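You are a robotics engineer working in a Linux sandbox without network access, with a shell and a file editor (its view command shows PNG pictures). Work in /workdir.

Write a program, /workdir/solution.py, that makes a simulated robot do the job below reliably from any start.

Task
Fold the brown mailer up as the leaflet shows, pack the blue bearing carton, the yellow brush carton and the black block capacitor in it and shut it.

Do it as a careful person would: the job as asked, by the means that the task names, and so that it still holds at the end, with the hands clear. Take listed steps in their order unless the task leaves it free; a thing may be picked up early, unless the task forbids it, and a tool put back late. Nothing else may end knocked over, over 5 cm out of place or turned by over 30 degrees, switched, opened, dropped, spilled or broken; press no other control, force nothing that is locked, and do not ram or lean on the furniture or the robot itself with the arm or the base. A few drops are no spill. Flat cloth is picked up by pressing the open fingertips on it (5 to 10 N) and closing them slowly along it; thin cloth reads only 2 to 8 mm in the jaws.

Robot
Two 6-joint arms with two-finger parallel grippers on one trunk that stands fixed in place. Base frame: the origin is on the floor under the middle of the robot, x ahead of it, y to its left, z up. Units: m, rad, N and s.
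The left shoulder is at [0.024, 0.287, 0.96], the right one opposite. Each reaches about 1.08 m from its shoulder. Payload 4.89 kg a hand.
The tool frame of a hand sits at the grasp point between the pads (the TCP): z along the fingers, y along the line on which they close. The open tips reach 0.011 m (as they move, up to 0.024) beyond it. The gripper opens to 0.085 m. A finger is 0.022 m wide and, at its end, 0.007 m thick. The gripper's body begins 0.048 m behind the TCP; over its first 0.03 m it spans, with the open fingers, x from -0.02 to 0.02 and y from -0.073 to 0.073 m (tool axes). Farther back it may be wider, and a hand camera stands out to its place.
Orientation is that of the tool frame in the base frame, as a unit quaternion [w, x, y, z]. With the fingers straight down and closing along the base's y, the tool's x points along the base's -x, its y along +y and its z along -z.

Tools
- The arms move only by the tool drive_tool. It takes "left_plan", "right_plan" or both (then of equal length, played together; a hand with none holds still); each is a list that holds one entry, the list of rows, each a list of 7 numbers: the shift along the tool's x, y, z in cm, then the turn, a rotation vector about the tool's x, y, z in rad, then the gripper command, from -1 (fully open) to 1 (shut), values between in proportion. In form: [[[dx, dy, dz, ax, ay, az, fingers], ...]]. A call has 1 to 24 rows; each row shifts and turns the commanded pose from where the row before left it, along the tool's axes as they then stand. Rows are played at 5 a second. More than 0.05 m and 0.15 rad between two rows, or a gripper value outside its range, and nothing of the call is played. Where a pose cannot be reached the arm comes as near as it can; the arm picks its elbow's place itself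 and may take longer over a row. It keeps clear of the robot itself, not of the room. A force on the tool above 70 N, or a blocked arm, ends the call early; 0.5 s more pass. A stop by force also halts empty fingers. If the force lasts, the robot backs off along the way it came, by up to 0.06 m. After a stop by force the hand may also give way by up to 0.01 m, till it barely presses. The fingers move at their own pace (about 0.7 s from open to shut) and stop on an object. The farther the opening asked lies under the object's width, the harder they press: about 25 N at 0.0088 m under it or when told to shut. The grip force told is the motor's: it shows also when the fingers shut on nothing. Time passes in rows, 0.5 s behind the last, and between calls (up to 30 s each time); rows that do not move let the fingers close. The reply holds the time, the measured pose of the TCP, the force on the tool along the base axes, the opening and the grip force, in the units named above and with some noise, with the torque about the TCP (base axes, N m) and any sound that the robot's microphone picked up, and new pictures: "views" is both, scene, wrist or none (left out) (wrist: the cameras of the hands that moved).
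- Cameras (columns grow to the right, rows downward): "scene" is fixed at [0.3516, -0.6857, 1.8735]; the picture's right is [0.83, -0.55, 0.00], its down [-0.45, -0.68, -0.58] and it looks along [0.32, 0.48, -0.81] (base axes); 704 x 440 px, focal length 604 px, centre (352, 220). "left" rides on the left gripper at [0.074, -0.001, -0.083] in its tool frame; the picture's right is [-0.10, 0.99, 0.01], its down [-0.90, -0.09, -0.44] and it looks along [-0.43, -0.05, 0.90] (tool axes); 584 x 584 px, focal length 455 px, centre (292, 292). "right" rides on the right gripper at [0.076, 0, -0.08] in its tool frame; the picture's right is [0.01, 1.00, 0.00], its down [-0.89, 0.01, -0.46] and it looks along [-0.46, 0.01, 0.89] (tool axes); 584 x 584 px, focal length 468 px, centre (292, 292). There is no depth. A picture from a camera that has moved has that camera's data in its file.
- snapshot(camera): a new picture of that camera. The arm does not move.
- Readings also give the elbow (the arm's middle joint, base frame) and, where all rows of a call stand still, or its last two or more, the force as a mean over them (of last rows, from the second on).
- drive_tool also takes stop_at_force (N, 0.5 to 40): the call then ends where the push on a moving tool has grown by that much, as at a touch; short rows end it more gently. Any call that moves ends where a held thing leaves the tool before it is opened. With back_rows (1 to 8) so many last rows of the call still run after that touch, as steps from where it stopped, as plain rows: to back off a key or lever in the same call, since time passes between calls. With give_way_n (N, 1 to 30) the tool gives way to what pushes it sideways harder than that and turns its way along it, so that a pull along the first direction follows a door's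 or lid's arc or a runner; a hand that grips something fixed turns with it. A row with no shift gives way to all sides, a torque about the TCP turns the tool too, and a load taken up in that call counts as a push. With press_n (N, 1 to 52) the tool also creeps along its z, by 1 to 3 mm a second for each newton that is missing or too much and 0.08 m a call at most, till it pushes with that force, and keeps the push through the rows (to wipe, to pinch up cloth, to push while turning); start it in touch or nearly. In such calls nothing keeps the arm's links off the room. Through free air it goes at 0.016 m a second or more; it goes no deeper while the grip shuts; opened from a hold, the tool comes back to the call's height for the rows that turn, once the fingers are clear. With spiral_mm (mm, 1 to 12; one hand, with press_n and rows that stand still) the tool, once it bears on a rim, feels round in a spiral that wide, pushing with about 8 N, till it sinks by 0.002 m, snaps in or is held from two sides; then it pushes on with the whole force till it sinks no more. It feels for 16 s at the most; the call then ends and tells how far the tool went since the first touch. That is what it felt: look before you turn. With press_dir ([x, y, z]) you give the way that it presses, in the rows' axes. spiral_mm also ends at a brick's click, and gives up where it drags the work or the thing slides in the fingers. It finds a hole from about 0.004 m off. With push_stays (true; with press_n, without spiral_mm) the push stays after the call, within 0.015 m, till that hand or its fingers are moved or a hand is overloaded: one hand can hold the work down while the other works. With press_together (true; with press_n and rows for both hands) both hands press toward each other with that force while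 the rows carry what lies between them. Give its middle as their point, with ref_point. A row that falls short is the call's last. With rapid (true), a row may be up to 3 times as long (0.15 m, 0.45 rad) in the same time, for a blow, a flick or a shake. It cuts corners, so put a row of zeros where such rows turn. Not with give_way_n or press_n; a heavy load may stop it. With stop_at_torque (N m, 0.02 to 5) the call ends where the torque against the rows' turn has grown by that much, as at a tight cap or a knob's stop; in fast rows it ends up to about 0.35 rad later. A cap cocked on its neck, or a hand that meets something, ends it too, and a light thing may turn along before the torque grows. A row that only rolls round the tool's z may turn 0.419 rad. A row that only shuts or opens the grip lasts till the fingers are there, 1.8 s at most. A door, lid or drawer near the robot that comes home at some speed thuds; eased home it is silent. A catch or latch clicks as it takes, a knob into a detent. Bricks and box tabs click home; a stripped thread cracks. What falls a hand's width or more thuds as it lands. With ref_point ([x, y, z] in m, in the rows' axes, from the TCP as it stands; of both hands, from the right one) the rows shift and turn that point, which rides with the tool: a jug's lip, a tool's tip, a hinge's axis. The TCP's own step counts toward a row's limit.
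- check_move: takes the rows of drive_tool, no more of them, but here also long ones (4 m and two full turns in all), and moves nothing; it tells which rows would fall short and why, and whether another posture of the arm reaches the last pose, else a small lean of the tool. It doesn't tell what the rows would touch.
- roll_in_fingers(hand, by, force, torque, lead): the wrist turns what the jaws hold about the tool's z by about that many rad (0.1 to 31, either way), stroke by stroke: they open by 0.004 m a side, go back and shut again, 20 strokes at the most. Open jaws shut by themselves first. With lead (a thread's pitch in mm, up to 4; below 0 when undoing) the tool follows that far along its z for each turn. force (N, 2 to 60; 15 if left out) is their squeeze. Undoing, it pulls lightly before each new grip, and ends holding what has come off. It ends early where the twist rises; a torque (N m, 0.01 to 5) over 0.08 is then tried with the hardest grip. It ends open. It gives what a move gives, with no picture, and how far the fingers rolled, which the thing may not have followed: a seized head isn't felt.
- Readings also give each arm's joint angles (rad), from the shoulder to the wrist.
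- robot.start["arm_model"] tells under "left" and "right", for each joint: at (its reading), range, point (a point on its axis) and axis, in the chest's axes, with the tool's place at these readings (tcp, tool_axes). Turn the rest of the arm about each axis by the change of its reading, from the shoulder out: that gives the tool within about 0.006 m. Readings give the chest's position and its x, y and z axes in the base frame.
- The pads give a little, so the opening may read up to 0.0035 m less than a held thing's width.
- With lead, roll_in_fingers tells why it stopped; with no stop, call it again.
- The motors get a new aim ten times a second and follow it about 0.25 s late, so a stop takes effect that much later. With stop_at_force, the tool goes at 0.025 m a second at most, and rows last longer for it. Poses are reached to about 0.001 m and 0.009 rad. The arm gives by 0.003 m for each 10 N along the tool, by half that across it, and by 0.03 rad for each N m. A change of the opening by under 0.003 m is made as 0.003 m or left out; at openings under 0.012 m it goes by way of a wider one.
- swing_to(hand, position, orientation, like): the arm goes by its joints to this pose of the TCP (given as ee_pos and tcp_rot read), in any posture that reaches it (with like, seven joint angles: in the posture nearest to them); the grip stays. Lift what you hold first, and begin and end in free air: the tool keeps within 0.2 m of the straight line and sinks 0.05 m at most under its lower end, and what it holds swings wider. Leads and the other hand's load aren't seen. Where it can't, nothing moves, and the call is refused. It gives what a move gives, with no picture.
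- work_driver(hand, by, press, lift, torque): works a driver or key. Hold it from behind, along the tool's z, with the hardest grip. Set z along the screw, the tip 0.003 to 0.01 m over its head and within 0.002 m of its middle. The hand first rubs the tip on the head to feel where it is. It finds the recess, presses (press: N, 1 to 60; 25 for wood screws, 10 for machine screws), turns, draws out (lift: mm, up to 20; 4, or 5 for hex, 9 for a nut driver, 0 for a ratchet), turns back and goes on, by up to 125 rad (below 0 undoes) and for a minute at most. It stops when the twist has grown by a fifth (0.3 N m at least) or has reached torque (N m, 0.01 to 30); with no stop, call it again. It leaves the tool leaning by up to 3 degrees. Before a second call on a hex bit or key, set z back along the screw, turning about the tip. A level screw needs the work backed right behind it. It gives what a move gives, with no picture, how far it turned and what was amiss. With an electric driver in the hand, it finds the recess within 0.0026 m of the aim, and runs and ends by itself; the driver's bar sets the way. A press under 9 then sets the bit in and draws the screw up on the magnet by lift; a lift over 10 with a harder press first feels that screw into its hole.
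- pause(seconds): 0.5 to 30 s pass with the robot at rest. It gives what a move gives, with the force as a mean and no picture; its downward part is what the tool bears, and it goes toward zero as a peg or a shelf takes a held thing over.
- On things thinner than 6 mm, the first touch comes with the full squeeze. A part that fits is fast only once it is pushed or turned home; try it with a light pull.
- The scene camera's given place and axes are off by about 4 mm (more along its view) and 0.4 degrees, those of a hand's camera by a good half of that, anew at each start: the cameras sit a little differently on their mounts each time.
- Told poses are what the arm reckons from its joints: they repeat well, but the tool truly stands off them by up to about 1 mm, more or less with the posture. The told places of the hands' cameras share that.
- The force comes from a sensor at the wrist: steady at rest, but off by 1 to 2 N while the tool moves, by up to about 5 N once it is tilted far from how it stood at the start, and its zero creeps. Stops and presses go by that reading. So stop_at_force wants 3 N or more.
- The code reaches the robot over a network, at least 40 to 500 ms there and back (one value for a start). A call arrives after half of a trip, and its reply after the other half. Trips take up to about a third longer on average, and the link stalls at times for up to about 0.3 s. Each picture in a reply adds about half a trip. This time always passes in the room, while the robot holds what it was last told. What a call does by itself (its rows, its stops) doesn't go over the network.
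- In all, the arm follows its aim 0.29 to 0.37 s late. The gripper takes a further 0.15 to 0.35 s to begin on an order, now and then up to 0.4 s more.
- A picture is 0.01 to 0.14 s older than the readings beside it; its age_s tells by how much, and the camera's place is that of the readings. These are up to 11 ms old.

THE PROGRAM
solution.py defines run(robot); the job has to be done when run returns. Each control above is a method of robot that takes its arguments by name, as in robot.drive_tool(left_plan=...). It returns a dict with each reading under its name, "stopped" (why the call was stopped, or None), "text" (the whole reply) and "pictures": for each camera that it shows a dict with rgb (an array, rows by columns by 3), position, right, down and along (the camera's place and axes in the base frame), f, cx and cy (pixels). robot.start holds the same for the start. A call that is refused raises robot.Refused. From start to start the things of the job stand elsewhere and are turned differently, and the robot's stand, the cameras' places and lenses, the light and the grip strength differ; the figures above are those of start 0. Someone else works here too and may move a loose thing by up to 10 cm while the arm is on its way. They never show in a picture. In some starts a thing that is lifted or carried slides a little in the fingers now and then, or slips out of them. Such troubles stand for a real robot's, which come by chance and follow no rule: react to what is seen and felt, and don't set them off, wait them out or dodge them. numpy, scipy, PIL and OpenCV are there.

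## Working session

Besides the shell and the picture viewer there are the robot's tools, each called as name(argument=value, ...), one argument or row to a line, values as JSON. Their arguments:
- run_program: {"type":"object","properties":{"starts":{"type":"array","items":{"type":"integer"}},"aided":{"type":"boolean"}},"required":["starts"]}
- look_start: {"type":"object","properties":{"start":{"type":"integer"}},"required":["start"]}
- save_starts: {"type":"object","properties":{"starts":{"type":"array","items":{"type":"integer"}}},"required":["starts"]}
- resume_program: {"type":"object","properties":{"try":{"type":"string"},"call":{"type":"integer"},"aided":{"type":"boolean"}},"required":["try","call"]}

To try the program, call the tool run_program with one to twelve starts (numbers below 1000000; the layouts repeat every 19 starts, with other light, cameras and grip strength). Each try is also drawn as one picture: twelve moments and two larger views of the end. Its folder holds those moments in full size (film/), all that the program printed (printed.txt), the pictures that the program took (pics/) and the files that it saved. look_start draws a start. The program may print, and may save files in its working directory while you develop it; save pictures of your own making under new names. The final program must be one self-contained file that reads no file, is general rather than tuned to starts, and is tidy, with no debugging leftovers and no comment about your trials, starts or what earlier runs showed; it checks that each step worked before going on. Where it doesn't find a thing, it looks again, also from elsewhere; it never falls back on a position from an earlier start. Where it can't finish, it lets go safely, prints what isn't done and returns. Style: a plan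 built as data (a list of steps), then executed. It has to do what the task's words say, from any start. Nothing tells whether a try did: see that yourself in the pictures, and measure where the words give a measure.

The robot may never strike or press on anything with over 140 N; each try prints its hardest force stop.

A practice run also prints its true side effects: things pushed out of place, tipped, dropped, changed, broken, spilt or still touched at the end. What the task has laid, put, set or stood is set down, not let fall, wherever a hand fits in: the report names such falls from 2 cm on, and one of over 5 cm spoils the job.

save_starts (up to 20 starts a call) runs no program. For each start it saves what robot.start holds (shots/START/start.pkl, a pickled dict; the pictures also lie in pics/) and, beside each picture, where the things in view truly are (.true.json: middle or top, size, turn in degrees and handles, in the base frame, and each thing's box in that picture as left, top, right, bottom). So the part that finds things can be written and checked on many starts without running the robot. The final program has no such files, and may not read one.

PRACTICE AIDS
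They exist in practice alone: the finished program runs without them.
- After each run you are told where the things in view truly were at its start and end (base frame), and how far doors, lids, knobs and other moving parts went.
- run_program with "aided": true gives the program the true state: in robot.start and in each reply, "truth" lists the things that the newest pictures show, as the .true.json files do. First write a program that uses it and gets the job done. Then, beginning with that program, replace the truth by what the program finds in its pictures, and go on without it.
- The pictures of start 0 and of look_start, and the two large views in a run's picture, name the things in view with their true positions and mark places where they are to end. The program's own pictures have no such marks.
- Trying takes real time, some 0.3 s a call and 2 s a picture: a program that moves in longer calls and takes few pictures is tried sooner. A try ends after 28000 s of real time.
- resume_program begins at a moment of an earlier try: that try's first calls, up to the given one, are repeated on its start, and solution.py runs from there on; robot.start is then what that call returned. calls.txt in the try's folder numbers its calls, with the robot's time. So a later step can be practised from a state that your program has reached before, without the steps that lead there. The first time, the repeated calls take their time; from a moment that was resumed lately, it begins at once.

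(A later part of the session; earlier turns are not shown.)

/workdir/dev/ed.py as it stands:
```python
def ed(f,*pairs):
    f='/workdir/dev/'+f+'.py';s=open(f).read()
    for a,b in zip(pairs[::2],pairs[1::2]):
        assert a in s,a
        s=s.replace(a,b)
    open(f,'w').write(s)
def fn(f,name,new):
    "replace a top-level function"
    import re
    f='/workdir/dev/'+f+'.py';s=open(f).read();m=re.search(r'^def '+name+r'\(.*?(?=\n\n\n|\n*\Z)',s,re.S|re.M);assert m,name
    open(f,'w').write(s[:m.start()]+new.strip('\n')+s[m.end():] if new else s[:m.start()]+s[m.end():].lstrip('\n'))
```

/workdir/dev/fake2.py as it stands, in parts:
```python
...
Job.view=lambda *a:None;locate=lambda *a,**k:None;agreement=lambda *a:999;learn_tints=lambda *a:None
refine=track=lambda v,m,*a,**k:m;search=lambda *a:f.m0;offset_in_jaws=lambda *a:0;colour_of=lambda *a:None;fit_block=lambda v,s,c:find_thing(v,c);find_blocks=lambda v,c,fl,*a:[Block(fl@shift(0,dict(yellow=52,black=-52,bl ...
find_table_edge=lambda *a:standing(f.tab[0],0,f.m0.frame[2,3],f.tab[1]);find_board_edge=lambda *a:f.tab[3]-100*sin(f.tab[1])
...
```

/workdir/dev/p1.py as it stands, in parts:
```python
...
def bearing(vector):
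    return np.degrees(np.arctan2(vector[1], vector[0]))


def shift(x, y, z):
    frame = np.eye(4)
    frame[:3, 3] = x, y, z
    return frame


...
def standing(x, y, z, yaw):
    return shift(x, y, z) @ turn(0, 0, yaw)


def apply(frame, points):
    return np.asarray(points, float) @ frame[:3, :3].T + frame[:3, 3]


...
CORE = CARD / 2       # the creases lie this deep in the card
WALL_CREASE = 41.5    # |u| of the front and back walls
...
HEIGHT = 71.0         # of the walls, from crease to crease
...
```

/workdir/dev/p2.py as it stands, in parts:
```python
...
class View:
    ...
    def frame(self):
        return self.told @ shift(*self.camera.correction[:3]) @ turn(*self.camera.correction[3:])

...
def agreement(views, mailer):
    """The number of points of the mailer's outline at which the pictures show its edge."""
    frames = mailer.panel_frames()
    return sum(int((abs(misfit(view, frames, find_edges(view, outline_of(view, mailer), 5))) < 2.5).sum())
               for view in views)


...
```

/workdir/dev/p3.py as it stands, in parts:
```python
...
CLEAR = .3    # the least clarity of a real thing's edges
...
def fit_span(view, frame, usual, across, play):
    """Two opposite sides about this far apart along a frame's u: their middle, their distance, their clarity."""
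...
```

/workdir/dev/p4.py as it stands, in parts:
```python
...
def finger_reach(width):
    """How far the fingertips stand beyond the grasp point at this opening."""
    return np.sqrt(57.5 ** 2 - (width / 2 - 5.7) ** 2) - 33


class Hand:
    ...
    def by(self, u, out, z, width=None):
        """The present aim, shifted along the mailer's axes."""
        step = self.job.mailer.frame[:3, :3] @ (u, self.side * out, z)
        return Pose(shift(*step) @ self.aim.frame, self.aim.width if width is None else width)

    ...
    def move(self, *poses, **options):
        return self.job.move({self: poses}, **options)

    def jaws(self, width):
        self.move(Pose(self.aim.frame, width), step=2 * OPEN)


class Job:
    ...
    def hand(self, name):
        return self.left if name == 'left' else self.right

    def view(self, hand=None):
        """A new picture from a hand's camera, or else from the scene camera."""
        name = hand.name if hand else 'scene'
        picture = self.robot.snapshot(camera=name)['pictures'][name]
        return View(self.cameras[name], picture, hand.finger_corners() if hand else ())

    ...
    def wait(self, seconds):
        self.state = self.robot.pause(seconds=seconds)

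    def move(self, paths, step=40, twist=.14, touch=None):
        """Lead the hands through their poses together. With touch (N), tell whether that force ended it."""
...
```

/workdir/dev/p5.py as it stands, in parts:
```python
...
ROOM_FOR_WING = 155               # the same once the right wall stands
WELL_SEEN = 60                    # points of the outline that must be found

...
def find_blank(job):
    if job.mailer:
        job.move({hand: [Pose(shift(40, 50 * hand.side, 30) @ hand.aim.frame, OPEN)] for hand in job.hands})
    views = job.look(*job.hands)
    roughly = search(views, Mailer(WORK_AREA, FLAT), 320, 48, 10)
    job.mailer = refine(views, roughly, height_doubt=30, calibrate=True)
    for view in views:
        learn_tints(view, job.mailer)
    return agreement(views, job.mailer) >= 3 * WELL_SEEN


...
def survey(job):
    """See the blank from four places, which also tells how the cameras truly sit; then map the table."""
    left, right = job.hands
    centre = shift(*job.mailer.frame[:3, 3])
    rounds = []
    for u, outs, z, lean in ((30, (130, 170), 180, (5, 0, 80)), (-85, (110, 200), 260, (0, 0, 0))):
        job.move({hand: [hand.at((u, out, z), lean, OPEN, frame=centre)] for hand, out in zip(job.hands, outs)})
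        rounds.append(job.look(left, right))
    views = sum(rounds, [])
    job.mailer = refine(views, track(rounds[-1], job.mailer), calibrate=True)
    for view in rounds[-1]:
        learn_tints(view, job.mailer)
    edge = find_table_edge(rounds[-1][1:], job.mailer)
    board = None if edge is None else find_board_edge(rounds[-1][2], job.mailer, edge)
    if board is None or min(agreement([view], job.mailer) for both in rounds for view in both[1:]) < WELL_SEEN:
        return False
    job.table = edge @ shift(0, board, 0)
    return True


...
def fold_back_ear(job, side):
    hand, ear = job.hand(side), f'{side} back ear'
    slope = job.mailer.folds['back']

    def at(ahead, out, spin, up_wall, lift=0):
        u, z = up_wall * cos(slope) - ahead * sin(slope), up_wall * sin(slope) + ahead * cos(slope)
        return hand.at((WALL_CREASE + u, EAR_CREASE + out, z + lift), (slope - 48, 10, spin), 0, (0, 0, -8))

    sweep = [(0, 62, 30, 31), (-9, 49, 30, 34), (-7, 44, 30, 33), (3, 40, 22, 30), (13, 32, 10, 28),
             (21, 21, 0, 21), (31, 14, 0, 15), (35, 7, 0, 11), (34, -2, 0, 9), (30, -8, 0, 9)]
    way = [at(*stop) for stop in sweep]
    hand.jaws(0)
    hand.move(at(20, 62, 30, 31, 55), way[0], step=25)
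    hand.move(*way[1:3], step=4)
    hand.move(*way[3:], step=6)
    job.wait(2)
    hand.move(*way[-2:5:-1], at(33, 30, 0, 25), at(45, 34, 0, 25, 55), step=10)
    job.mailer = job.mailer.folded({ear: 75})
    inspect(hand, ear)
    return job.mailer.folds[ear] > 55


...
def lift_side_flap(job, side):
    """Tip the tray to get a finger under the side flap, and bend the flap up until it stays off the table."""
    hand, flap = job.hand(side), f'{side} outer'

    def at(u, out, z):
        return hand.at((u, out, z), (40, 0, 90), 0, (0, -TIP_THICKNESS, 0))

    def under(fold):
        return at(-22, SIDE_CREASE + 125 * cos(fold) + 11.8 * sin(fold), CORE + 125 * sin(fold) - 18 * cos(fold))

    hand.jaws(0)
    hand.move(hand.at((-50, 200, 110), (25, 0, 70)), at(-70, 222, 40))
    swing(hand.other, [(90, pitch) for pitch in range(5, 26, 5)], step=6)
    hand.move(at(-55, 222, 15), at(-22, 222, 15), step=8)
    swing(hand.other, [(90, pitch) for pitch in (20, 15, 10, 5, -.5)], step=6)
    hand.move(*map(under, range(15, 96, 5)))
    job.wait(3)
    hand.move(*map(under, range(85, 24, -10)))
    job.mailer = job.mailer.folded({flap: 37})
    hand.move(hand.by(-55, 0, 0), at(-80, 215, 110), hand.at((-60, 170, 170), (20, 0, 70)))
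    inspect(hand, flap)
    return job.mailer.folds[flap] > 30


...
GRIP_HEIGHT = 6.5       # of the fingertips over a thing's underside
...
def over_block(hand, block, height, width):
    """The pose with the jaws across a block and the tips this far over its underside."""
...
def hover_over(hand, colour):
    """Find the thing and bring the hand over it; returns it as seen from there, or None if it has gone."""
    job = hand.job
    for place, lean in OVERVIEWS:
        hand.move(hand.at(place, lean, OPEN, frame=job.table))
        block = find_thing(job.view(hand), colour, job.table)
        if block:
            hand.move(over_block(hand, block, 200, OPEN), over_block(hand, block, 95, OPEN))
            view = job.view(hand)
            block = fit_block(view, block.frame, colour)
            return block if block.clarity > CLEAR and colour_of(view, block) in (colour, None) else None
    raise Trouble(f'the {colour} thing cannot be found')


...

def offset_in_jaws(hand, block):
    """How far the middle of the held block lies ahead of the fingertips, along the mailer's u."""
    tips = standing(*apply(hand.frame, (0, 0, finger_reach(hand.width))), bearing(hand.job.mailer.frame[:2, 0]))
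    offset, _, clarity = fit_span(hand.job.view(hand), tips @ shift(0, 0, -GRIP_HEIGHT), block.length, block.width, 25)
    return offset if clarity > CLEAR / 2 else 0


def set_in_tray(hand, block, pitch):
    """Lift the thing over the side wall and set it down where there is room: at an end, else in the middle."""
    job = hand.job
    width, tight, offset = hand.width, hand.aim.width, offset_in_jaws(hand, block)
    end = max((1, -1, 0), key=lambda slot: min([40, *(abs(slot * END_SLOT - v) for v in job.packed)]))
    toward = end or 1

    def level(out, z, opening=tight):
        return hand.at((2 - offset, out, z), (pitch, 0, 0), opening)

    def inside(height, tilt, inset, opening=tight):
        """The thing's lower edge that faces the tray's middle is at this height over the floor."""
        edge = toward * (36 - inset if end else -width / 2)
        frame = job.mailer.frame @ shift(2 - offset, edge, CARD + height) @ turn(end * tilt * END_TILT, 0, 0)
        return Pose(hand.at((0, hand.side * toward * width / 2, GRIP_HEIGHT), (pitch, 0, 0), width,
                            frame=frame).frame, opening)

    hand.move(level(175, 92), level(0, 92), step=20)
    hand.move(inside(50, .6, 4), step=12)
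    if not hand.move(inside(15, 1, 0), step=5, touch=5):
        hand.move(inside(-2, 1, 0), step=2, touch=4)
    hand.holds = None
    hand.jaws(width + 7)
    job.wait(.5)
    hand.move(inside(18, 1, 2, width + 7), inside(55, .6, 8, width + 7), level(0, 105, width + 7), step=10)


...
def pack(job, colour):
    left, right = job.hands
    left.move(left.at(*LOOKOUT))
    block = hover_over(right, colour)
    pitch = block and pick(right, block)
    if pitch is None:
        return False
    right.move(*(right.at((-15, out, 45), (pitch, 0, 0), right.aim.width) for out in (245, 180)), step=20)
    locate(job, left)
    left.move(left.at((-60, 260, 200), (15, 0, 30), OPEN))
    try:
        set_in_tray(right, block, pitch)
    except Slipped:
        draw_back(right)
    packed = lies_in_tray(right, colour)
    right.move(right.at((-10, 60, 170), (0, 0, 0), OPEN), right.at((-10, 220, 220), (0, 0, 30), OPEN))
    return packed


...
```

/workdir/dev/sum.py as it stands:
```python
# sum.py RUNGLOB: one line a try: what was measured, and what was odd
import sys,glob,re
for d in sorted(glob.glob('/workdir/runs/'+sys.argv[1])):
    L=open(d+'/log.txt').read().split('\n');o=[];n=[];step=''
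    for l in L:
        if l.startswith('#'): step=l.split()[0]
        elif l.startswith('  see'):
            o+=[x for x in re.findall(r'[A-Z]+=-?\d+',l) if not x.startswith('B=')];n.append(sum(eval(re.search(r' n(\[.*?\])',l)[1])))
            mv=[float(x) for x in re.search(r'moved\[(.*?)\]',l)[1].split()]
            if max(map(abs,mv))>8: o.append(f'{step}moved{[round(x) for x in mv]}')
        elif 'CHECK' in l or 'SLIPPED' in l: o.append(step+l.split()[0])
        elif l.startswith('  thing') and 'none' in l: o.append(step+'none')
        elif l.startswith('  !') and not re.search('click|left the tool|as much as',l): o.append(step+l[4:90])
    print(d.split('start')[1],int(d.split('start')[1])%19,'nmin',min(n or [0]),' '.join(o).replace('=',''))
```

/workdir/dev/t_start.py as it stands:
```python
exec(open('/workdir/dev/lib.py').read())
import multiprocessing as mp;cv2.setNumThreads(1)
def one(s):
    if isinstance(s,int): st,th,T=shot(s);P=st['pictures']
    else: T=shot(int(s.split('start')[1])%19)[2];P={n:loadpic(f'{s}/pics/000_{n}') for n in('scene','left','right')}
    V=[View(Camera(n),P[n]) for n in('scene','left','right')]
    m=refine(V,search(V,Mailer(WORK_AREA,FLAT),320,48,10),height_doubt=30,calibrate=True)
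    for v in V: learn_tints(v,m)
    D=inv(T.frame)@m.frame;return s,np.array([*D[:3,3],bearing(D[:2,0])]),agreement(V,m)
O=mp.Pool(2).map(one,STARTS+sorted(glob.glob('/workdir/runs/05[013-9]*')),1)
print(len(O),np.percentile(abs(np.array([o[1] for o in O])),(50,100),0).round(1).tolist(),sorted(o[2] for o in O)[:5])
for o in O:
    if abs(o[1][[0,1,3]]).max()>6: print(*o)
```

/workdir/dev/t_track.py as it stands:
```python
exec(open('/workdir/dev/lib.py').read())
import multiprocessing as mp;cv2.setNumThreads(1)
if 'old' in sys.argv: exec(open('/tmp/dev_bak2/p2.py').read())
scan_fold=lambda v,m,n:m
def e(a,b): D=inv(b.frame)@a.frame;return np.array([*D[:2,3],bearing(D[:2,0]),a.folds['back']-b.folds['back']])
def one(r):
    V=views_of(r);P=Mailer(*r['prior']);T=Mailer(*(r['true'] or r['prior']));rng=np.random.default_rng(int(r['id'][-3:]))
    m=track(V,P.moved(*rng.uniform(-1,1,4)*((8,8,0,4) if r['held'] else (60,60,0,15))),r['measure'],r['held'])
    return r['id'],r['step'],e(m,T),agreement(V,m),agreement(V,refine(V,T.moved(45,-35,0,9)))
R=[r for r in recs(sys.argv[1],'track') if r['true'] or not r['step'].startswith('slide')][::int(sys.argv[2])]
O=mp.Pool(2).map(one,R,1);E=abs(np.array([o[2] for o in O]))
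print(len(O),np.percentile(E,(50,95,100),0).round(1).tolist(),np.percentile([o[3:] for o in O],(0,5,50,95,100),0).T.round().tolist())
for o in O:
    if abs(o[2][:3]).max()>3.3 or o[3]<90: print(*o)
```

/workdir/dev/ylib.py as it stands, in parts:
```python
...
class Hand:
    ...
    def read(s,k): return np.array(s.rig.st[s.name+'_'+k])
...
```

View /tmp/a.png

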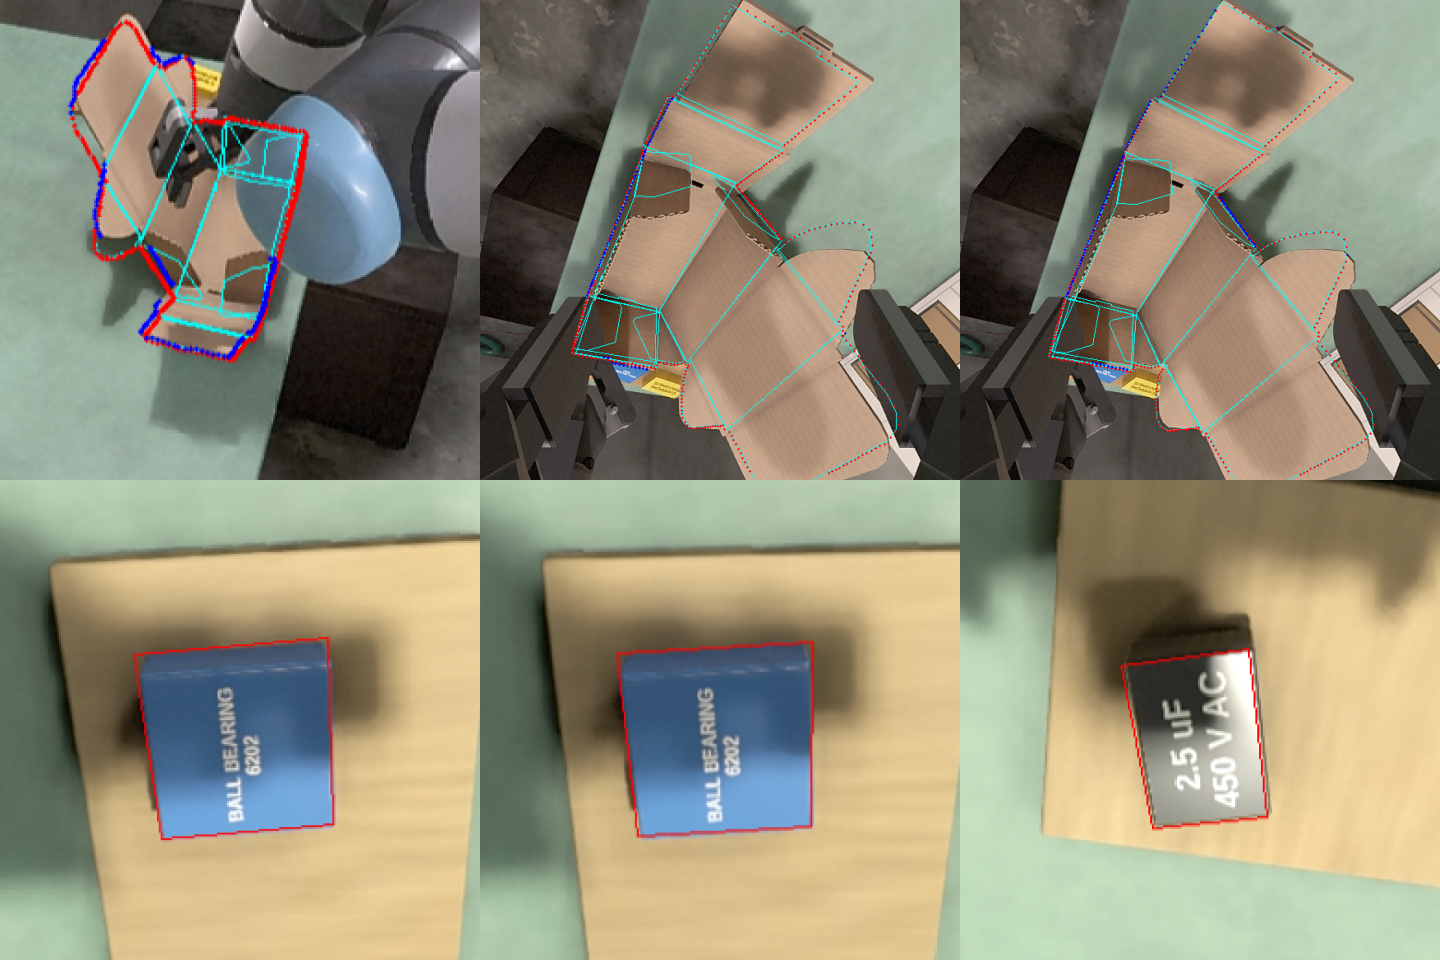

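```bash
cd /workdir && cat > /tmp/e4.py <<'E'
exec(open('/workdir/dev/ed.py').read())
fn('p5','offset_in_jaws','')
fn('p5','pick','''
def offset_in_jaws(hand, block):
    """How far the middle of the gripped block lies ahead of the fingertips."""
    tips = standing(*apply(hand.frame, (0, 0, finger_reach(hand.width))), bearing(hand.frame[:2, 1]) - 90)
    offset, _, clarity = fit_span(hand.job.view(hand), tips @ shift(0, 0, -GRIP_HEIGHT), block.length, block.width, 30)
    return offset if clarity > CLEAR / 2 else 0


def pick(hand, block):
    """Grip the block low by the middle of its long sides and lift it; tells whether that worked."""
    def at(height, width):
        return over_block(hand, block, height, width)

    def squeezes(width):
        hand.move(at(GRIP_HEIGHT, width), step=4)
        hand.job.wait(.5)
        return hand.width > width + 3

    loose = block.width + 14
    hand.jaws(loose)
    hand.move(at(28, loose), step=20)
    if not hand.move(at(GRIP_HEIGHT, loose), step=3, touch=5):
        if any(squeezes(block.width - less) for less in (4.5, 8, 11.5)) and abs(offset_in_jaws(hand, block)) < 10:
            hand.holds = 'thing'
            hand.move(at(32, hand.aim.width), step=8)
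            return True
        hand.jaws(loose)
    hand.move(at(150, loose), step=20)
    return False
''')
ed('p5',"""    pitch = block and pick(right, block)
    if pitch is None:
        return False
""","""    if not block or not pick(right, block):
        return False
    pitch = -np.degrees(np.arcsin(right.aim.frame[2, 0]))
""","return block if block.clarity > CLEAR and colour_of","return block if block.clarity > CLEAR / 2 and colour_of",
"hand.aim.width, offset_in_jaws(hand, block)","hand.aim.width, np.clip(offset_in_jaws(hand, block), -14, 14)",
"WELL_SEEN = 60                    #","WELL_SEEN = 130                   #",
">= 3 * WELL_SEEN",">= 2 * WELL_SEEN",
"""    if board is None or min(agreement([view], job.mailer) for both in rounds for view in both[1:]) < WELL_SEEN:""",
"""    if board is None or min(agreement([view], job.mailer) for seen in rounds for view in seen[1:]) < WELL_SEEN / 2:""",
"""    hand.move(hand.by(-55, 0, 0), at(-80, 215, 110), hand.at((-60, 170, 170), (20, 0, 70)))
""","""    hand.move(hand.by(-55, 0, 0), at(-80, 215, 110), hand.at((-75, 150, 130), (20, 0, 70)), on_front_wall(30))
    hand.move(on_front_wall(-1), on_front_wall(10), step=5)    # sets the tray level, should it have tilted in the grip
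    hand.move(on_front_wall(70))
""",
"""    hand.jaws(0)
    hand.move(hand.at((-50, 200, 110)""","""    def on_front_wall(lift):
        return hand.at((-WALL_CREASE, 72, CORE + HEIGHT + lift), (0, 8, 50))

    hand.jaws(0)
    hand.move(hand.at((-50, 200, 110)""")
E
python3 /tmp/e4.py; python3 dev/fake2.py; cat dev/kin.py; python3 dev/build.py
```

```text
5 fold up the back wall  slack 10@2 low 16@15
21 pack the black block capacitor  slack 22@14
22 pack the blue bearing carton  slack 22@14
28 fold in the left wing  gap 28@13
import numpy as np,pickle,json
from scipy.spatial.transform import Rotation as Rot
AM=pickle.load(open('/workdir/shots/0/start.pkl','rb'))['arm_model']
LAY=[]
for s in range(19):
    t=[t for t in json.load(open(f'/workdir/shots/{s}/pics/000_scene.true.json'))['things'] if t['name']=='brown mailer'][0]
    LAY.append((*t['centre'][:2],t['foot_top_z'][0],t['yaw']+90))
def arm(h,p,R):
    "returns slack (m), wrist sine, list of capsules"
    s=1 if h=='left' else -1
    S=np.array([.06,.42*s,.96]);W=p-.242*R[:,2];d=W-S
    r=np.hypot(d[0],d[1]);az=np.arctan2(d[1],d[0])+s*np.arcsin(.134/r)
    e=np.array([np.cos(az),np.sin(az),0]);n=np.array([-e[1],e[0],0])
    k=np.cross(R[:,2],n);sn=np.linalg.norm(k);k/=sn
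    J5=W-.1*k;J4=J5+s*.127*n
    a,b=(J4-S)@e,J4[2]-S[2];D=np.hypot(a,b)
    ang=np.arctan2(b,a)+np.arccos(np.clip((D*D+.425**2-.392**2)/(2*D*.425),-1,1))
    E=S+.425*(np.cos(ang)*e+[0,0,np.sin(ang)])
    return .817-D,sn,[(E,J4,.042),(J4+s*.05*n,J5,.042),(J5-.05*k,W,.042),(W-.05*R[:,2],p-.11*R[:,2],.042)]
def balls(h,p,R,w):
    out=[]
    for a,b,r in arm(h,p,R)[2]:
        n=int(np.linalg.norm(b-a)/.02)+2
        out+=[(*x,r) for x in np.linspace(a,b,n)]
    rc=11+np.sqrt(57.5**2-(37-(85.4-w)/2)**2)-44
    L=[(76,0,-84,19),(50,0,-98,10),(-40,8,-80,16),(-40,-8,-80,16),(-40,0,-100,20),(0,0,-85,35)]
    for s in(-1,1):
        L+=[(0,s*(w/2+5),rc-z,11) for z in(11,22,33)]+[(0,s*(w/2+18),rc-48,16),(0,s*(w/4+35),-48,15),(0,s*(50+w/12),-66-w/8,14)]
    out+=[(*(p+R@np.array(l[:3])/1000),l[3]/1000) for l in L]
    return np.array(out)
def gap(A,B): return (np.linalg.norm(A[:,None,:3]-B[None,:,:3],axis=2)-A[:,None,3]-B[None,:,3]).min()
if __name__=='__main__':
    from xlib import *
    print(arm('left',np.array([.9191,-.0797,.9197]),rot_of([.216,0,.976,.001]))[:2],arm('left',np.array([.7105,.0223,1.0468]),rot_of([-.196,.002,.981,0]))[:2])
    print(arm('right',np.array([.5409,-.4256,.9941]),DOWN)[2][0][0]*1000)
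# front edge x at y=0, yaw, left edge y
TAB=[(588,2,372),(586,-.5,456),(625,7,466),(595,5,505),(627,4,487),(616,-3,361),(645,-4,350),(652,0,416),(680,-6.5,338),(646,3,527),(641,-2,500),(628,.5,388),(614,-4,393),(640,-5,290),(649,-2,392),(633,-5,305),(634,3,455),(649,0,434),(603,0,360)]
BOARD=[-261,-185,-160,-90,-165,-280,-310,-270,-292,-95,-186,-235,-270,-340,-250,-335,-170,-215,-270]
TAB=[(*t,b) for t,b in zip(TAB,BOARD)]
```

run_program(
  starts=[1995,1999,2013,2008,2010],
)

```text
start 1995: the program ran to its end; ended at 708 s after 351 calls; force stops 0; side effects: none; picture: runs/054_start1995/film.png
truly, at the start (base frame, m): brown mailer middle [0.726, 0.012, 0.729], turned -86.0 degrees; blue bearing carton middle [0.72, -0.328, 0.745], turned 178.0 degrees; brown mailer inside top [0.73, 0.012, 0.731], turned -86.0 degrees; yellow brush carton middle [0.824, -0.337, 0.745], turned -48.0 degrees; black block capacitor middle [0.916, -0.324, 0.746], turned -79.0 degrees; brown mailer left front ear middle [0.643, 0.119, 0.729], turned to -0.0 degrees (shut 90.0, open 0.0); brown mailer front wall middle [0.649, 0.007, 0.729], turned to -0.0 degrees (shut 90.0, open 0.0); brown mailer left outer wall middle [0.717, 0.146, 0.729], turned to -0.0 degrees (shut 90.0, open 0.0); brown mailer left wall top middle [0.714, 0.184, 0.729], turned to -0.0 degrees (shut 90.0, open 0.0); brown mailer left back ear middle [0.793, 0.13, 0.729], turned to 0.0 degrees (shut 90.0, open 0.0); brown mailer left inner wall middle [0.711, 0.222, 0.729], turned to -0.0 degrees (shut 90.0, open 0.0); brown mailer back wall middle [0.803, 0.017, 0.729], turned to -0.0 degrees (shut 90.0, open 0.0); brown mailer right front ear middle [0.658, -0.106, 0.729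], turned to -0.0 degrees (shut 90.0, open 0.0); brown mailer right inner wall middle [0.74, -0.198, 0.729], turned to -0.0 degrees (shut 90.0, open 0.0); order board middle [0.816, -0.325, 0.733], turned -95.0 degrees; brown mailer right outer wall middle [0.735, -0.122, 0.729], turned to -0.0 degrees (shut 90.0, open 0.0)
truly, at the end (base frame, m): brown mailer middle [0.666, -0.081, 0.729], turned -89.0 degrees; brown mailer right wall top middle [0.668, -0.176, 0.8], turned to 93.8 degrees (shut 90.0, open 0.0); brown mailer left wall top middle [0.665, 0.014, 0.8], turned to 93.6 degrees (shut 90.0, open 0.0); brown mailer right lid wing middle [0.671, -0.169, 0.774], turned to 89.2 degrees (shut 90.0, open 0.0); brown mailer left lid wing middle [0.669, 0.006, 0.774], turned to 90.4 degrees (shut 90.0, open 0.0); brown mailer right outer wall middle [0.668, -0.18, 0.765], turned to 89.6 degrees (shut 90.0, open 0.0); brown mailer left outer wall middle [0.665, 0.017, 0.765], turned to 89.6 degrees (shut 90.0, open 0.0); brown mailer right front ear middle [0.644, -0.177, 0.763], turned to 89.3 degrees (shut 90.0, open 0.0); brown mailer right inner wall middle [0.668, -0.173, 0.765], turned to 85.6 degrees (shut 90.0, open 0.0); brown mailer left front ear middle [0.641, 0.014, 0.763], turned to 89.3 degrees (shut 90.0, open 0.0); brown mailer left inner wall middle [0.665, 0.01, 0.765], turned to 85.8 degrees (shut 90.0, open 0.0); brown mailer lid middle [0.667, -0.081, 0.799], turned to 91.2 degrees (shut 90.0, open 0.0); brown mailer tuck flap middle [0.627, -0.082, 0.765], turned to 88.4 degrees (shut 90.0, open 0.0); brown mailer front wall middle [0.624, -0.082, 0.765], turned to 89.3 degrees (shut 90.0, open 0.0); brown mailer back wall middle [0.707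, -0.081, 0.765], turned to 91.1 degrees (shut 90.0, open 0.0); order board middle [0.816, -0.325, 0.733], turned -95.0 degrees
truly, parts that move: brown mailer left front ear turns from 90 (shut) to 0 (open) degrees: -0 at the start, -0 to 131.6 on the way, 89.3 at the end; brown mailer front wall turns from 90 (shut) to 0 (open) degrees: -0 at the start, -0 to 115.3 on the way, 89.3 at the end; brown mailer left outer wall turns from 90 (shut) to 0 (open) degrees: -0 at the start, -0.6 to 90.3 on the way, 89.6 at the end; brown mailer left wall top turns from 90 (shut) to 0 (open) degrees: -0 at the start, -0 to 99.7 on the way, 93.6 at the end; brown mailer left back ear turns from 90 (shut) to 0 (open) degrees: 0 at the start, 0 to 131.2 on the way, 89.7 at the end; brown mailer left inner wall turns from 90 (shut) to 0 (open) degrees: -0 at the start, -0 to 110 on the way, 85.8 at the end; brown mailer back wall turns from 90 (shut) to 0 (open) degrees: -0 at the start, -0 to 118.5 on the way, 91.1 at the end; brown mailer right front ear turns from 90 (shut) to 0 (open) degrees: -0 at the start, -0 to 135.7 on the way, 89.3 at the end
The mailer is folded, packed and shut.

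start 1999: the program ran to its end; ended at 729 s after 347 calls; force stops 0; side effects: none; picture: runs/054_start1999/film.png
truly, at the start (base frame, m): brown mailer middle [0.735, 0.082, 0.729], turned -75.0 degrees; blue bearing carton middle [0.788, -0.203, 0.744], turned 150.0 degrees; brown mailer inside top [0.739, 0.083, 0.73], turned -75.0 degrees; yellow brush carton middle [0.859, -0.19, 0.744], turned -74.0 degrees; black block capacitor middle [0.958, -0.197, 0.744], turned 23.0 degrees; brown mailer left front ear middle [0.633, 0.172, 0.729], turned to -0.0 degrees (shut 90.0, open 0.0); brown mailer left wall top middle [0.69, 0.249, 0.729], turned to -0.0 degrees (shut 90.0, open 0.0); brown mailer left inner wall middle [0.681, 0.285, 0.729], turned to -0.0 degrees (shut 90.0, open 0.0); brown mailer left outer wall middle [0.7, 0.211, 0.729], turned to -0.0 degrees (shut 90.0, open 0.0); brown mailer front wall middle [0.661, 0.062, 0.729], turned to -0.0 degrees (shut 90.0, open 0.0); brown mailer left back ear middle [0.779, 0.21, 0.729], turned to 0.0 degrees (shut 90.0, open 0.0); brown mailer back wall middle [0.809, 0.102, 0.729], turned to -0.0 degrees (shut 90.0, open 0.0); brown mailer right inner wall middle [0.789, -0.122, 0.729], turned to -0.0 degrees (shut 90.0, open 0.0); order board middle [0.884, -0.203, 0.732], turned -76.0 degrees; brown mailer left lid wing middle [0.852, 0.228, 0.729], turned to 0.0 degrees (shut 90.0, open 0.0); brown mailer right front ear middle [0.691, -0.047, 0.729], turned to -0.0 degrees (shut 90.0, open 0.0)
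truly, at the end (base frame, m): brown mailer right wall top middle [0.715, -0.079, 0.8], turned to 91.4 degrees (shut 90.0, open 0.0); brown mailer left wall top middle [0.703, 0.111, 0.8], turned to 94.4 degrees (shut 90.0, open 0.0); brown mailer left lid wing middle [0.706, 0.103, 0.773], turned to 90.1 degrees (shut 90.0, open 0.0); brown mailer right lid wing middle [0.718, -0.071, 0.773], turned to 90.3 degrees (shut 90.0, open 0.0); brown mailer left outer wall middle [0.702, 0.114, 0.765], turned to 89.6 degrees (shut 90.0, open 0.0); brown mailer right outer wall middle [0.715, -0.083, 0.765], turned to 89.6 degrees (shut 90.0, open 0.0); brown mailer right inner wall middle [0.715, -0.075, 0.765], turned to 88.0 degrees (shut 90.0, open 0.0); brown mailer left inner wall middle [0.703, 0.107, 0.765], turned to 85.0 degrees (shut 90.0, open 0.0); brown mailer right front ear middle [0.691, -0.081, 0.763], turned to 89.3 degrees (shut 90.0, open 0.0); brown mailer left front ear middle [0.679, 0.109, 0.763], turned to 89.3 degrees (shut 90.0, open 0.0); brown mailer lid middle [0.709, 0.016, 0.798], turned to 91.2 degrees (shut 90.0, open 0.0); brown mailer tuck flap middle [0.67, 0.013, 0.765], turned to 88.5 degrees (shut 90.0, open 0.0); brown mailer front wall middle [0.667, 0.013, 0.764], turned to 89.3 degrees (shut 90.0, open 0.0); brown mailer back wall middle [0.75, 0.019, 0.764], turned to 91.1 degrees (shut 90.0, open 0.0); order board middle [0.884, -0.203, 0.732], turned -76.0 degrees
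truly, parts that move: brown mailer left front ear turns from 90 (shut) to 0 (open) degrees: -0 at the start, -0 to 134.8 on the way, 89.3 at the end; brown mailer left wall top turns from 90 (shut) to 0 (open) degrees: -0 at the start, -0 to 100 on the way, 94.4 at the end; brown mailer left inner wall turns from 90 (shut) to 0 (open) degrees: -0 at the start, -0 to 109.7 on the way, 85 at the end; brown mailer left outer wall turns from 90 (shut) to 0 (open) degrees: -0 at the start, -0.1 to 90.3 on the way, 89.6 at the end; brown mailer front wall turns from 90 (shut) to 0 (open) degrees: -0 at the start, -0 to 115.5 on the way, 89.3 at the end; brown mailer left back ear turns from 90 (shut) to 0 (open) degrees: 0 at the start, 0 to 128 on the way, 89.3 at the end; brown mailer back wall turns from 90 (shut) to 0 (open) degrees: -0 at the start, -0 to 118.6 on the way, 91.1 at the end; brown mailer right inner wall turns from 90 (shut) to 0 (open) degrees: -0 at the start, -0 to 109.6 on the way, 88 at the end
The mailer is folded, packed and shut.

start 2013: the program ran to its end; ended at 742 s after 355 calls; force stops 0; side effects: none; picture: runs/054_start2013/film.png
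truly, at the start (base frame, m): brown mailer middle [0.703, -0.012, 0.723], turned -92.0 degrees; blue bearing carton middle [0.658, -0.334, 0.738], turned -78.0 degrees; brown mailer inside top [0.707, -0.012, 0.724], turned -92.0 degrees; yellow brush carton middle [0.749, -0.313, 0.739], turned 95.0 degrees; black block capacitor middle [0.841, -0.274, 0.739], turned -54.0 degrees; brown mailer left front ear middle [0.632, 0.104, 0.723], turned to -0.0 degrees (shut 90.0, open 0.0); brown mailer front wall middle [0.626, -0.009, 0.723], turned to -0.0 degrees (shut 90.0, open 0.0); brown mailer right inner wall middle [0.695, -0.222, 0.723], turned to -0.0 degrees (shut 90.0, open 0.0); brown mailer left outer wall middle [0.708, 0.122, 0.723], turned to -0.0 degrees (shut 90.0, open 0.0); order board middle [0.762, -0.315, 0.726], turned -77.0 degrees; brown mailer left wall top middle [0.71, 0.161, 0.723], turned to -0.0 degrees (shut 90.0, open 0.0); brown mailer left inner wall middle [0.711, 0.199, 0.723], turned to -0.0 degrees (shut 90.0, open 0.0); brown mailer right wall top middle [0.696, -0.184, 0.723], turned to -0.0 degrees (shut 90.0, open 0.0); brown mailer right front ear middle [0.624, -0.121, 0.723], turned to -0.0 degrees (shut 90.0, open 0.0); brown mailer left back ear middle [0.782, 0.098, 0.723], turned to 0.0 degrees (shut 90.0, open 0.0); brown mailer right outer wall middle [0.698, -0.145, 0.723], turned to -0.0 degrees (shut 90.0, open 0.0)
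truly, at the end (base frame, m): brown mailer middle [0.675, -0.065, 0.723], turned -92.0 degrees; brown mailer left wall top middle [0.678, 0.03, 0.794], turned to 93.8 degrees (shut 90.0, open 0.0); brown mailer right wall top middle [0.671, -0.16, 0.794], turned to 93.5 degrees (shut 90.0, open 0.0); brown mailer left lid wing middle [0.681, 0.022, 0.768], turned to 90.0 degrees (shut 90.0, open 0.0); brown mailer right lid wing middle [0.674, -0.152, 0.768], turned to 89.6 degrees (shut 90.0, open 0.0); brown mailer left outer wall middle [0.678, 0.033, 0.759], turned to 89.6 degrees (shut 90.0, open 0.0); brown mailer right outer wall middle [0.671, -0.164, 0.759], turned to 89.6 degrees (shut 90.0, open 0.0); brown mailer left inner wall middle [0.678, 0.026, 0.759], turned to 85.6 degrees (shut 90.0, open 0.0); brown mailer left front ear middle [0.654, 0.031, 0.757], turned to 89.3 degrees (shut 90.0, open 0.0); brown mailer right inner wall middle [0.671, -0.157, 0.759], turned to 85.9 degrees (shut 90.0, open 0.0); brown mailer right front ear middle [0.647, -0.159, 0.757], turned to 89.3 degrees (shut 90.0, open 0.0); brown mailer lid middle [0.675, -0.065, 0.793], turned to 89.9 degrees (shut 90.0, open 0.0); brown mailer tuck flap middle [0.636, -0.064, 0.76], turned to 89.8 degrees (shut 90.0, open 0.0); brown mailer front wall middle [0.633, -0.064, 0.758], turned to 89.3 degrees (shut 90.0, open 0.0); brown mailer back wall middle [0.716, -0.067, 0.758], turned to 91.0 degrees (shut 90.0, open 0.0); order board middle [0.762, -0.315, 0.726], turned -77.0 degrees
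truly, parts that move: brown mailer left front ear turns from 90 (shut) to 0 (open) degrees: -0 at the start, -0 to 134.5 on the way, 89.3 at the end; brown mailer front wall turns from 90 (shut) to 0 (open) degrees: -0 at the start, -0 to 114.6 on the way, 89.3 at the end; brown mailer right inner wall turns from 90 (shut) to 0 (open) degrees: -0 at the start, -0 to 109.7 on the way, 85.9 at the end; brown mailer left outer wall turns from 90 (shut) to 0 (open) degrees: -0 at the start, -0.3 to 90.3 on the way, 89.6 at the end; brown mailer left wall top turns from 90 (shut) to 0 (open) degrees: -0 at the start, -0 to 100.1 on the way, 93.8 at the end; brown mailer left inner wall turns from 90 (shut) to 0 (open) degrees: -0 at the start, -0 to 109.9 on the way, 85.6 at the end; brown mailer right wall top turns from 90 (shut) to 0 (open) degrees: -0 at the start, -0 to 99.7 on the way, 93.5 at the end; brown mailer right front ear turns from 90 (shut) to 0 (open) degrees: -0 at the start, -0 to 134 on the way, 89.3 at the end
The mailer is folded, packed and shut.

start 2008: the program ran to its end; ended at 723 s after 353 calls; force stops 0; side effects: none; picture: runs/054_start2008/film.png
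truly, at the start (base frame, m): brown mailer middle [0.724, -0.108, 0.728], turned -119.0 degrees; blue bearing carton middle [0.707, -0.412, 0.743], turned 159.0 degrees; brown mailer inside top [0.727, -0.11, 0.729], turned -119.0 degrees; yellow brush carton middle [0.772, -0.442, 0.742], turned 162.0 degrees; black block capacitor middle [0.843, -0.415, 0.742], turned -9.0 degrees; brown mailer left front ear middle [0.713, 0.027, 0.728], turned to -0.0 degrees (shut 90.0, open 0.0); brown mailer front wall middle [0.657, -0.071, 0.728], turned to -0.0 degrees (shut 90.0, open 0.0); brown mailer left outer wall middle [0.789, 0.009, 0.728], turned to -0.0 degrees (shut 90.0, open 0.0); brown mailer left wall top middle [0.808, 0.043, 0.728], turned to -0.0 degrees (shut 90.0, open 0.0); brown mailer left inner wall middle [0.826, 0.076, 0.728], turned to -0.0 degrees (shut 90.0, open 0.0); brown mailer right front ear middle [0.603, -0.171, 0.728], turned to -0.0 degrees (shut 90.0, open 0.0); brown mailer left back ear middle [0.844, -0.046, 0.728], turned to 0.0 degrees (shut 90.0, open 0.0); order board middle [0.779, -0.419, 0.731], turned -88.0 degrees; brown mailer back wall middle [0.791, -0.146, 0.728], turned to -0.0 degrees (shut 90.0, open 0.0); brown mailer right inner wall middle [0.621, -0.293, 0.728], turned to -0.0 degrees (shut 90.0, open 0.0); brown mailer right outer wall middle [0.659, -0.226, 0.728], turned to -0.0 degrees (shut 90.0, open 0.0)
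truly, at the end (base frame, m): brown mailer middle [0.689, -0.175, 0.728], turned -94.0 degrees; brown mailer left wall top middle [0.696, -0.08, 0.799], turned to 93.4 degrees (shut 90.0, open 0.0); brown mailer right wall top middle [0.681, -0.27, 0.799], turned to 93.2 degrees (shut 90.0, open 0.0); brown mailer left lid wing middle [0.699, -0.089, 0.773], turned to 90.1 degrees (shut 90.0, open 0.0); brown mailer right lid wing middle [0.685, -0.262, 0.773], turned to 90.3 degrees (shut 90.0, open 0.0); brown mailer left outer wall middle [0.696, -0.077, 0.764], turned to 89.6 degrees (shut 90.0, open 0.0); brown mailer right outer wall middle [0.681, -0.273, 0.764], turned to 89.6 degrees (shut 90.0, open 0.0); brown mailer left inner wall middle [0.696, -0.084, 0.764], turned to 86.1 degrees (shut 90.0, open 0.0); brown mailer left front ear middle [0.672, -0.078, 0.762], turned to 89.3 degrees (shut 90.0, open 0.0); brown mailer right inner wall middle [0.682, -0.266, 0.764], turned to 86.2 degrees (shut 90.0, open 0.0); brown mailer right front ear middle [0.657, -0.268, 0.762], turned to 89.3 degrees (shut 90.0, open 0.0); brown mailer lid middle [0.689, -0.175, 0.798], turned to 90.5 degrees (shut 90.0, open 0.0); brown mailer tuck flap middle [0.65, -0.172, 0.765], turned to 89.2 degrees (shut 90.0, open 0.0); brown mailer front wall middle [0.647, -0.172, 0.763], turned to 89.3 degrees (shut 90.0, open 0.0); brown mailer back wall middle [0.73, -0.178, 0.764], turned to 91.0 degrees (shut 90.0, open 0.0); order board middle [0.779, -0.419, 0.731], turned -88.0 degrees
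truly, parts that move: brown mailer left front ear turns from 90 (shut) to 0 (open) degrees: -0 at the start, -0 to 132.8 on the way, 89.3 at the end; brown mailer front wall turns from 90 (shut) to 0 (open) degrees: -0 at the start, -0 to 115.5 on the way, 89.3 at the end; brown mailer left outer wall turns from 90 (shut) to 0 (open) degrees: -0 at the start, -0.2 to 90.3 on the way, 89.6 at the end; brown mailer left wall top turns from 90 (shut) to 0 (open) degrees: -0 at the start, -0 to 99.8 on the way, 93.4 at the end; brown mailer left inner wall turns from 90 (shut) to 0 (open) degrees: -0 at the start, -0 to 110 on the way, 86.1 at the end; brown mailer right front ear turns from 90 (shut) to 0 (open) degrees: -0 at the start, -0 to 136.9 on the way, 89.3 at the end; brown mailer left back ear turns from 90 (shut) to 0 (open) degrees: 0 at the start, 0 to 130 on the way, 89.3 at the end; brown mailer back wall turns from 90 (shut) to 0 (open) degrees: -0 at the start, -0 to 118.5 on the way, 91 at the end
The mailer is folded, packed and shut.

start 2010: the program ran to its end; ended at 704 s after 356 calls; force stops 0; side effects: none; picture: runs/054_start2010/film.png
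truly, at the start (base frame, m): brown mailer middle [0.731, -0.094, 0.729], turned -113.0 degrees; blue bearing carton middle [0.726, -0.392, 0.745], turned -129.0 degrees; brown mailer inside top [0.735, -0.095, 0.73], turned -113.0 degrees; yellow brush carton middle [0.822, -0.382, 0.744], turned -60.0 degrees; black block capacitor middle [0.893, -0.4, 0.745], turned -75.0 degrees; brown mailer right inner wall middle [0.649, -0.288, 0.729], turned to -0.0 degrees (shut 90.0, open 0.0); order board middle [0.809, -0.378, 0.732], turned -92.0 degrees; brown mailer left front ear middle [0.706, 0.039, 0.729], turned to -0.0 degrees (shut 90.0, open 0.0); brown mailer right wall top middle [0.664, -0.253, 0.729], turned to -0.0 degrees (shut 90.0, open 0.0); brown mailer front wall middle [0.661, -0.064, 0.729], turned to -0.0 degrees (shut 90.0, open 0.0); brown mailer right outer wall middle [0.679, -0.217, 0.729], turned to -0.0 degrees (shut 90.0, open 0.0); brown mailer left outer wall middle [0.784, 0.029, 0.729], turned to -0.0 degrees (shut 90.0, open 0.0); brown mailer right front ear middle [0.618, -0.169, 0.729], turned to -0.0 degrees (shut 90.0, open 0.0); brown mailer right back ear middle [0.757, -0.227, 0.729], turned to 0.0 degrees (shut 90.0, open 0.0); brown mailer left wall top middle [0.799, 0.065, 0.729], turned to -0.0 degrees (shut 90.0, open 0.0); brown mailer right lid wing middle [0.826, -0.256, 0.729], turned to 0.0 degrees (shut 90.0, open 0.0)
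truly, at the end (base frame, m): brown mailer right wall top middle [0.696, -0.226, 0.8], turned to 92.6 degrees (shut 90.0, open 0.0); brown mailer left wall top middle [0.715, -0.036, 0.8], turned to 92.9 degrees (shut 90.0, open 0.0); brown mailer right lid wing middle [0.7, -0.218, 0.773], turned to 89.3 degrees (shut 90.0, open 0.0); brown mailer left lid wing middle [0.717, -0.044, 0.773], turned to 89.7 degrees (shut 90.0, open 0.0); brown mailer right outer wall middle [0.696, -0.229, 0.764], turned to 89.6 degrees (shut 90.0, open 0.0); brown mailer left outer wall middle [0.715, -0.033, 0.764], turned to 89.6 degrees (shut 90.0, open 0.0); brown mailer right inner wall middle [0.696, -0.222, 0.765], turned to 86.8 degrees (shut 90.0, open 0.0); brown mailer right front ear middle [0.672, -0.223, 0.763], turned to 89.3 degrees (shut 90.0, open 0.0); brown mailer left inner wall middle [0.714, -0.04, 0.765], turned to 86.5 degrees (shut 90.0, open 0.0); brown mailer left front ear middle [0.691, -0.034, 0.763], turned to 89.3 degrees (shut 90.0, open 0.0); brown mailer lid middle [0.706, -0.131, 0.798], turned to 91.1 degrees (shut 90.0, open 0.0); brown mailer tuck flap middle [0.667, -0.127, 0.765], turned to 88.5 degrees (shut 90.0, open 0.0); brown mailer front wall middle [0.664, -0.127, 0.764], turned to 89.3 degrees (shut 90.0, open 0.0); brown mailer back wall middle [0.746, -0.135, 0.764], turned to 91.1 degrees (shut 90.0, open 0.0); order board middle [0.809, -0.378, 0.732], turned -92.0 degrees
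truly, parts that move: brown mailer right inner wall turns from 90 (shut) to 0 (open) degrees: -0 at the start, -0 to 109.4 on the way, 86.8 at the end; brown mailer left front ear turns from 90 (shut) to 0 (open) degrees: -0 at the start, -0 to 132.8 on the way, 89.3 at the end; brown mailer right wall top turns from 90 (shut) to 0 (open) degrees: -0 at the start, -0 to 99.7 on the way, 92.6 at the end; brown mailer front wall turns from 90 (shut) to 0 (open) degrees: -0 at the start, -0 to 114.9 on the way, 89.3 at the end; brown mailer right outer wall turns from 90 (shut) to 0 (open) degrees: -0 at the start, -0 to 90.1 on the way, 89.6 at the end; brown mailer left outer wall turns from 90 (shut) to 0 (open) degrees: -0 at the start, -0.1 to 90.3 on the way, 89.6 at the end; brown mailer right front ear turns from 90 (shut) to 0 (open) degrees: -0 at the start, -0 to 133.9 on the way, 89.3 at the end; brown mailer right back ear turns from 90 (shut) to 0 (open) degrees: 0 at the start, 0 to 127.4 on the way, 89.3 at the end
check failed in pack the black block capacitor
The mailer is folded, packed and shut.
```

```bash
cd /workdir && python3 dev/sum.py '054*'; grep -h -A14 "^#16" runs/054*/log.txt | grep -E "L\[-4[0-9.]* +7" | cut -c1-70 | head -8
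```

```text
1995 0 nmin 229 #3moved[10, -1, 1] LBE72 LFE69 RBE66 RFE75 RO44 RO88 LO36 LO90 F88 RW86 LW90 T28 T57 L94 T82 L94
1999 4 nmin 190 #3moved[9, -9, 6] LBE74 LFE72 RBE68 RFE74 RO38 RO86 LO38 LO90 F90 RW87 LW88 T27 T57 L96 T80 L94
2008 13 nmin 252 #3moved[20, -3, -9] LBE72 LFE69 RBE72 RFE74 RO46 RO88 LO38 LO88 F88 RW90 LW87 T27 T57 L88 T87 L94
2010 15 nmin 215 #3moved[7, -8, -3] LBE70 LFE70 RBE69 RFE66 RO42 RO90 LO38 LO88 F88 #21CHECK RW90 LW90 T27 T58 L88 T87 L90
2013 18 nmin 208 LBE72 LFE74 RBE74 RFE69 RO44 RO88 LO38 LO88 F88 RW87 LW88 T28 T58 L93 T84 L92
    . 148 L[-41.4 71.8 102.6] F[-0.7 0.4 -0.1] w0.0 g26 R[-41.9 -67.8 
    . 149 L[-41.3 72.2 82.8] F[ 0.1 -0. -0.4] w0.0 g25 R[-41.9 -67.9 4
    . 150 L[-41.4 72. 142.5] F[ 0. 0.2 -0.5] w0.0 g25 R[-41.9 -67.8 45
    . 146 L[-43.1 72.3 103.4] F[ 0.6 -0.5 -0.5] w0.0 g30 R[-41.9 -67.3
    . 147 L[-43.2 72.2 83.2] F[ 0.6 -0.8 -0.5] w0.0 g29 R[-41.8 -67.4 
    . 148 L[-43. 72.1 143.3] F[ 0.8 -0.4 -0.2] w0.0 g30 R[-41.8 -67.4 
    . 150 L[-41. 72.1 103.3] F[-0.5 0.7 0.3] w0.0 g30 R[-41.6 -68. 46.
    . 151 L[-40.6 71.7 82.8] F[-0. 0.5 -0.2] w0.0 g30 R[-41.6 -68. 46.
```

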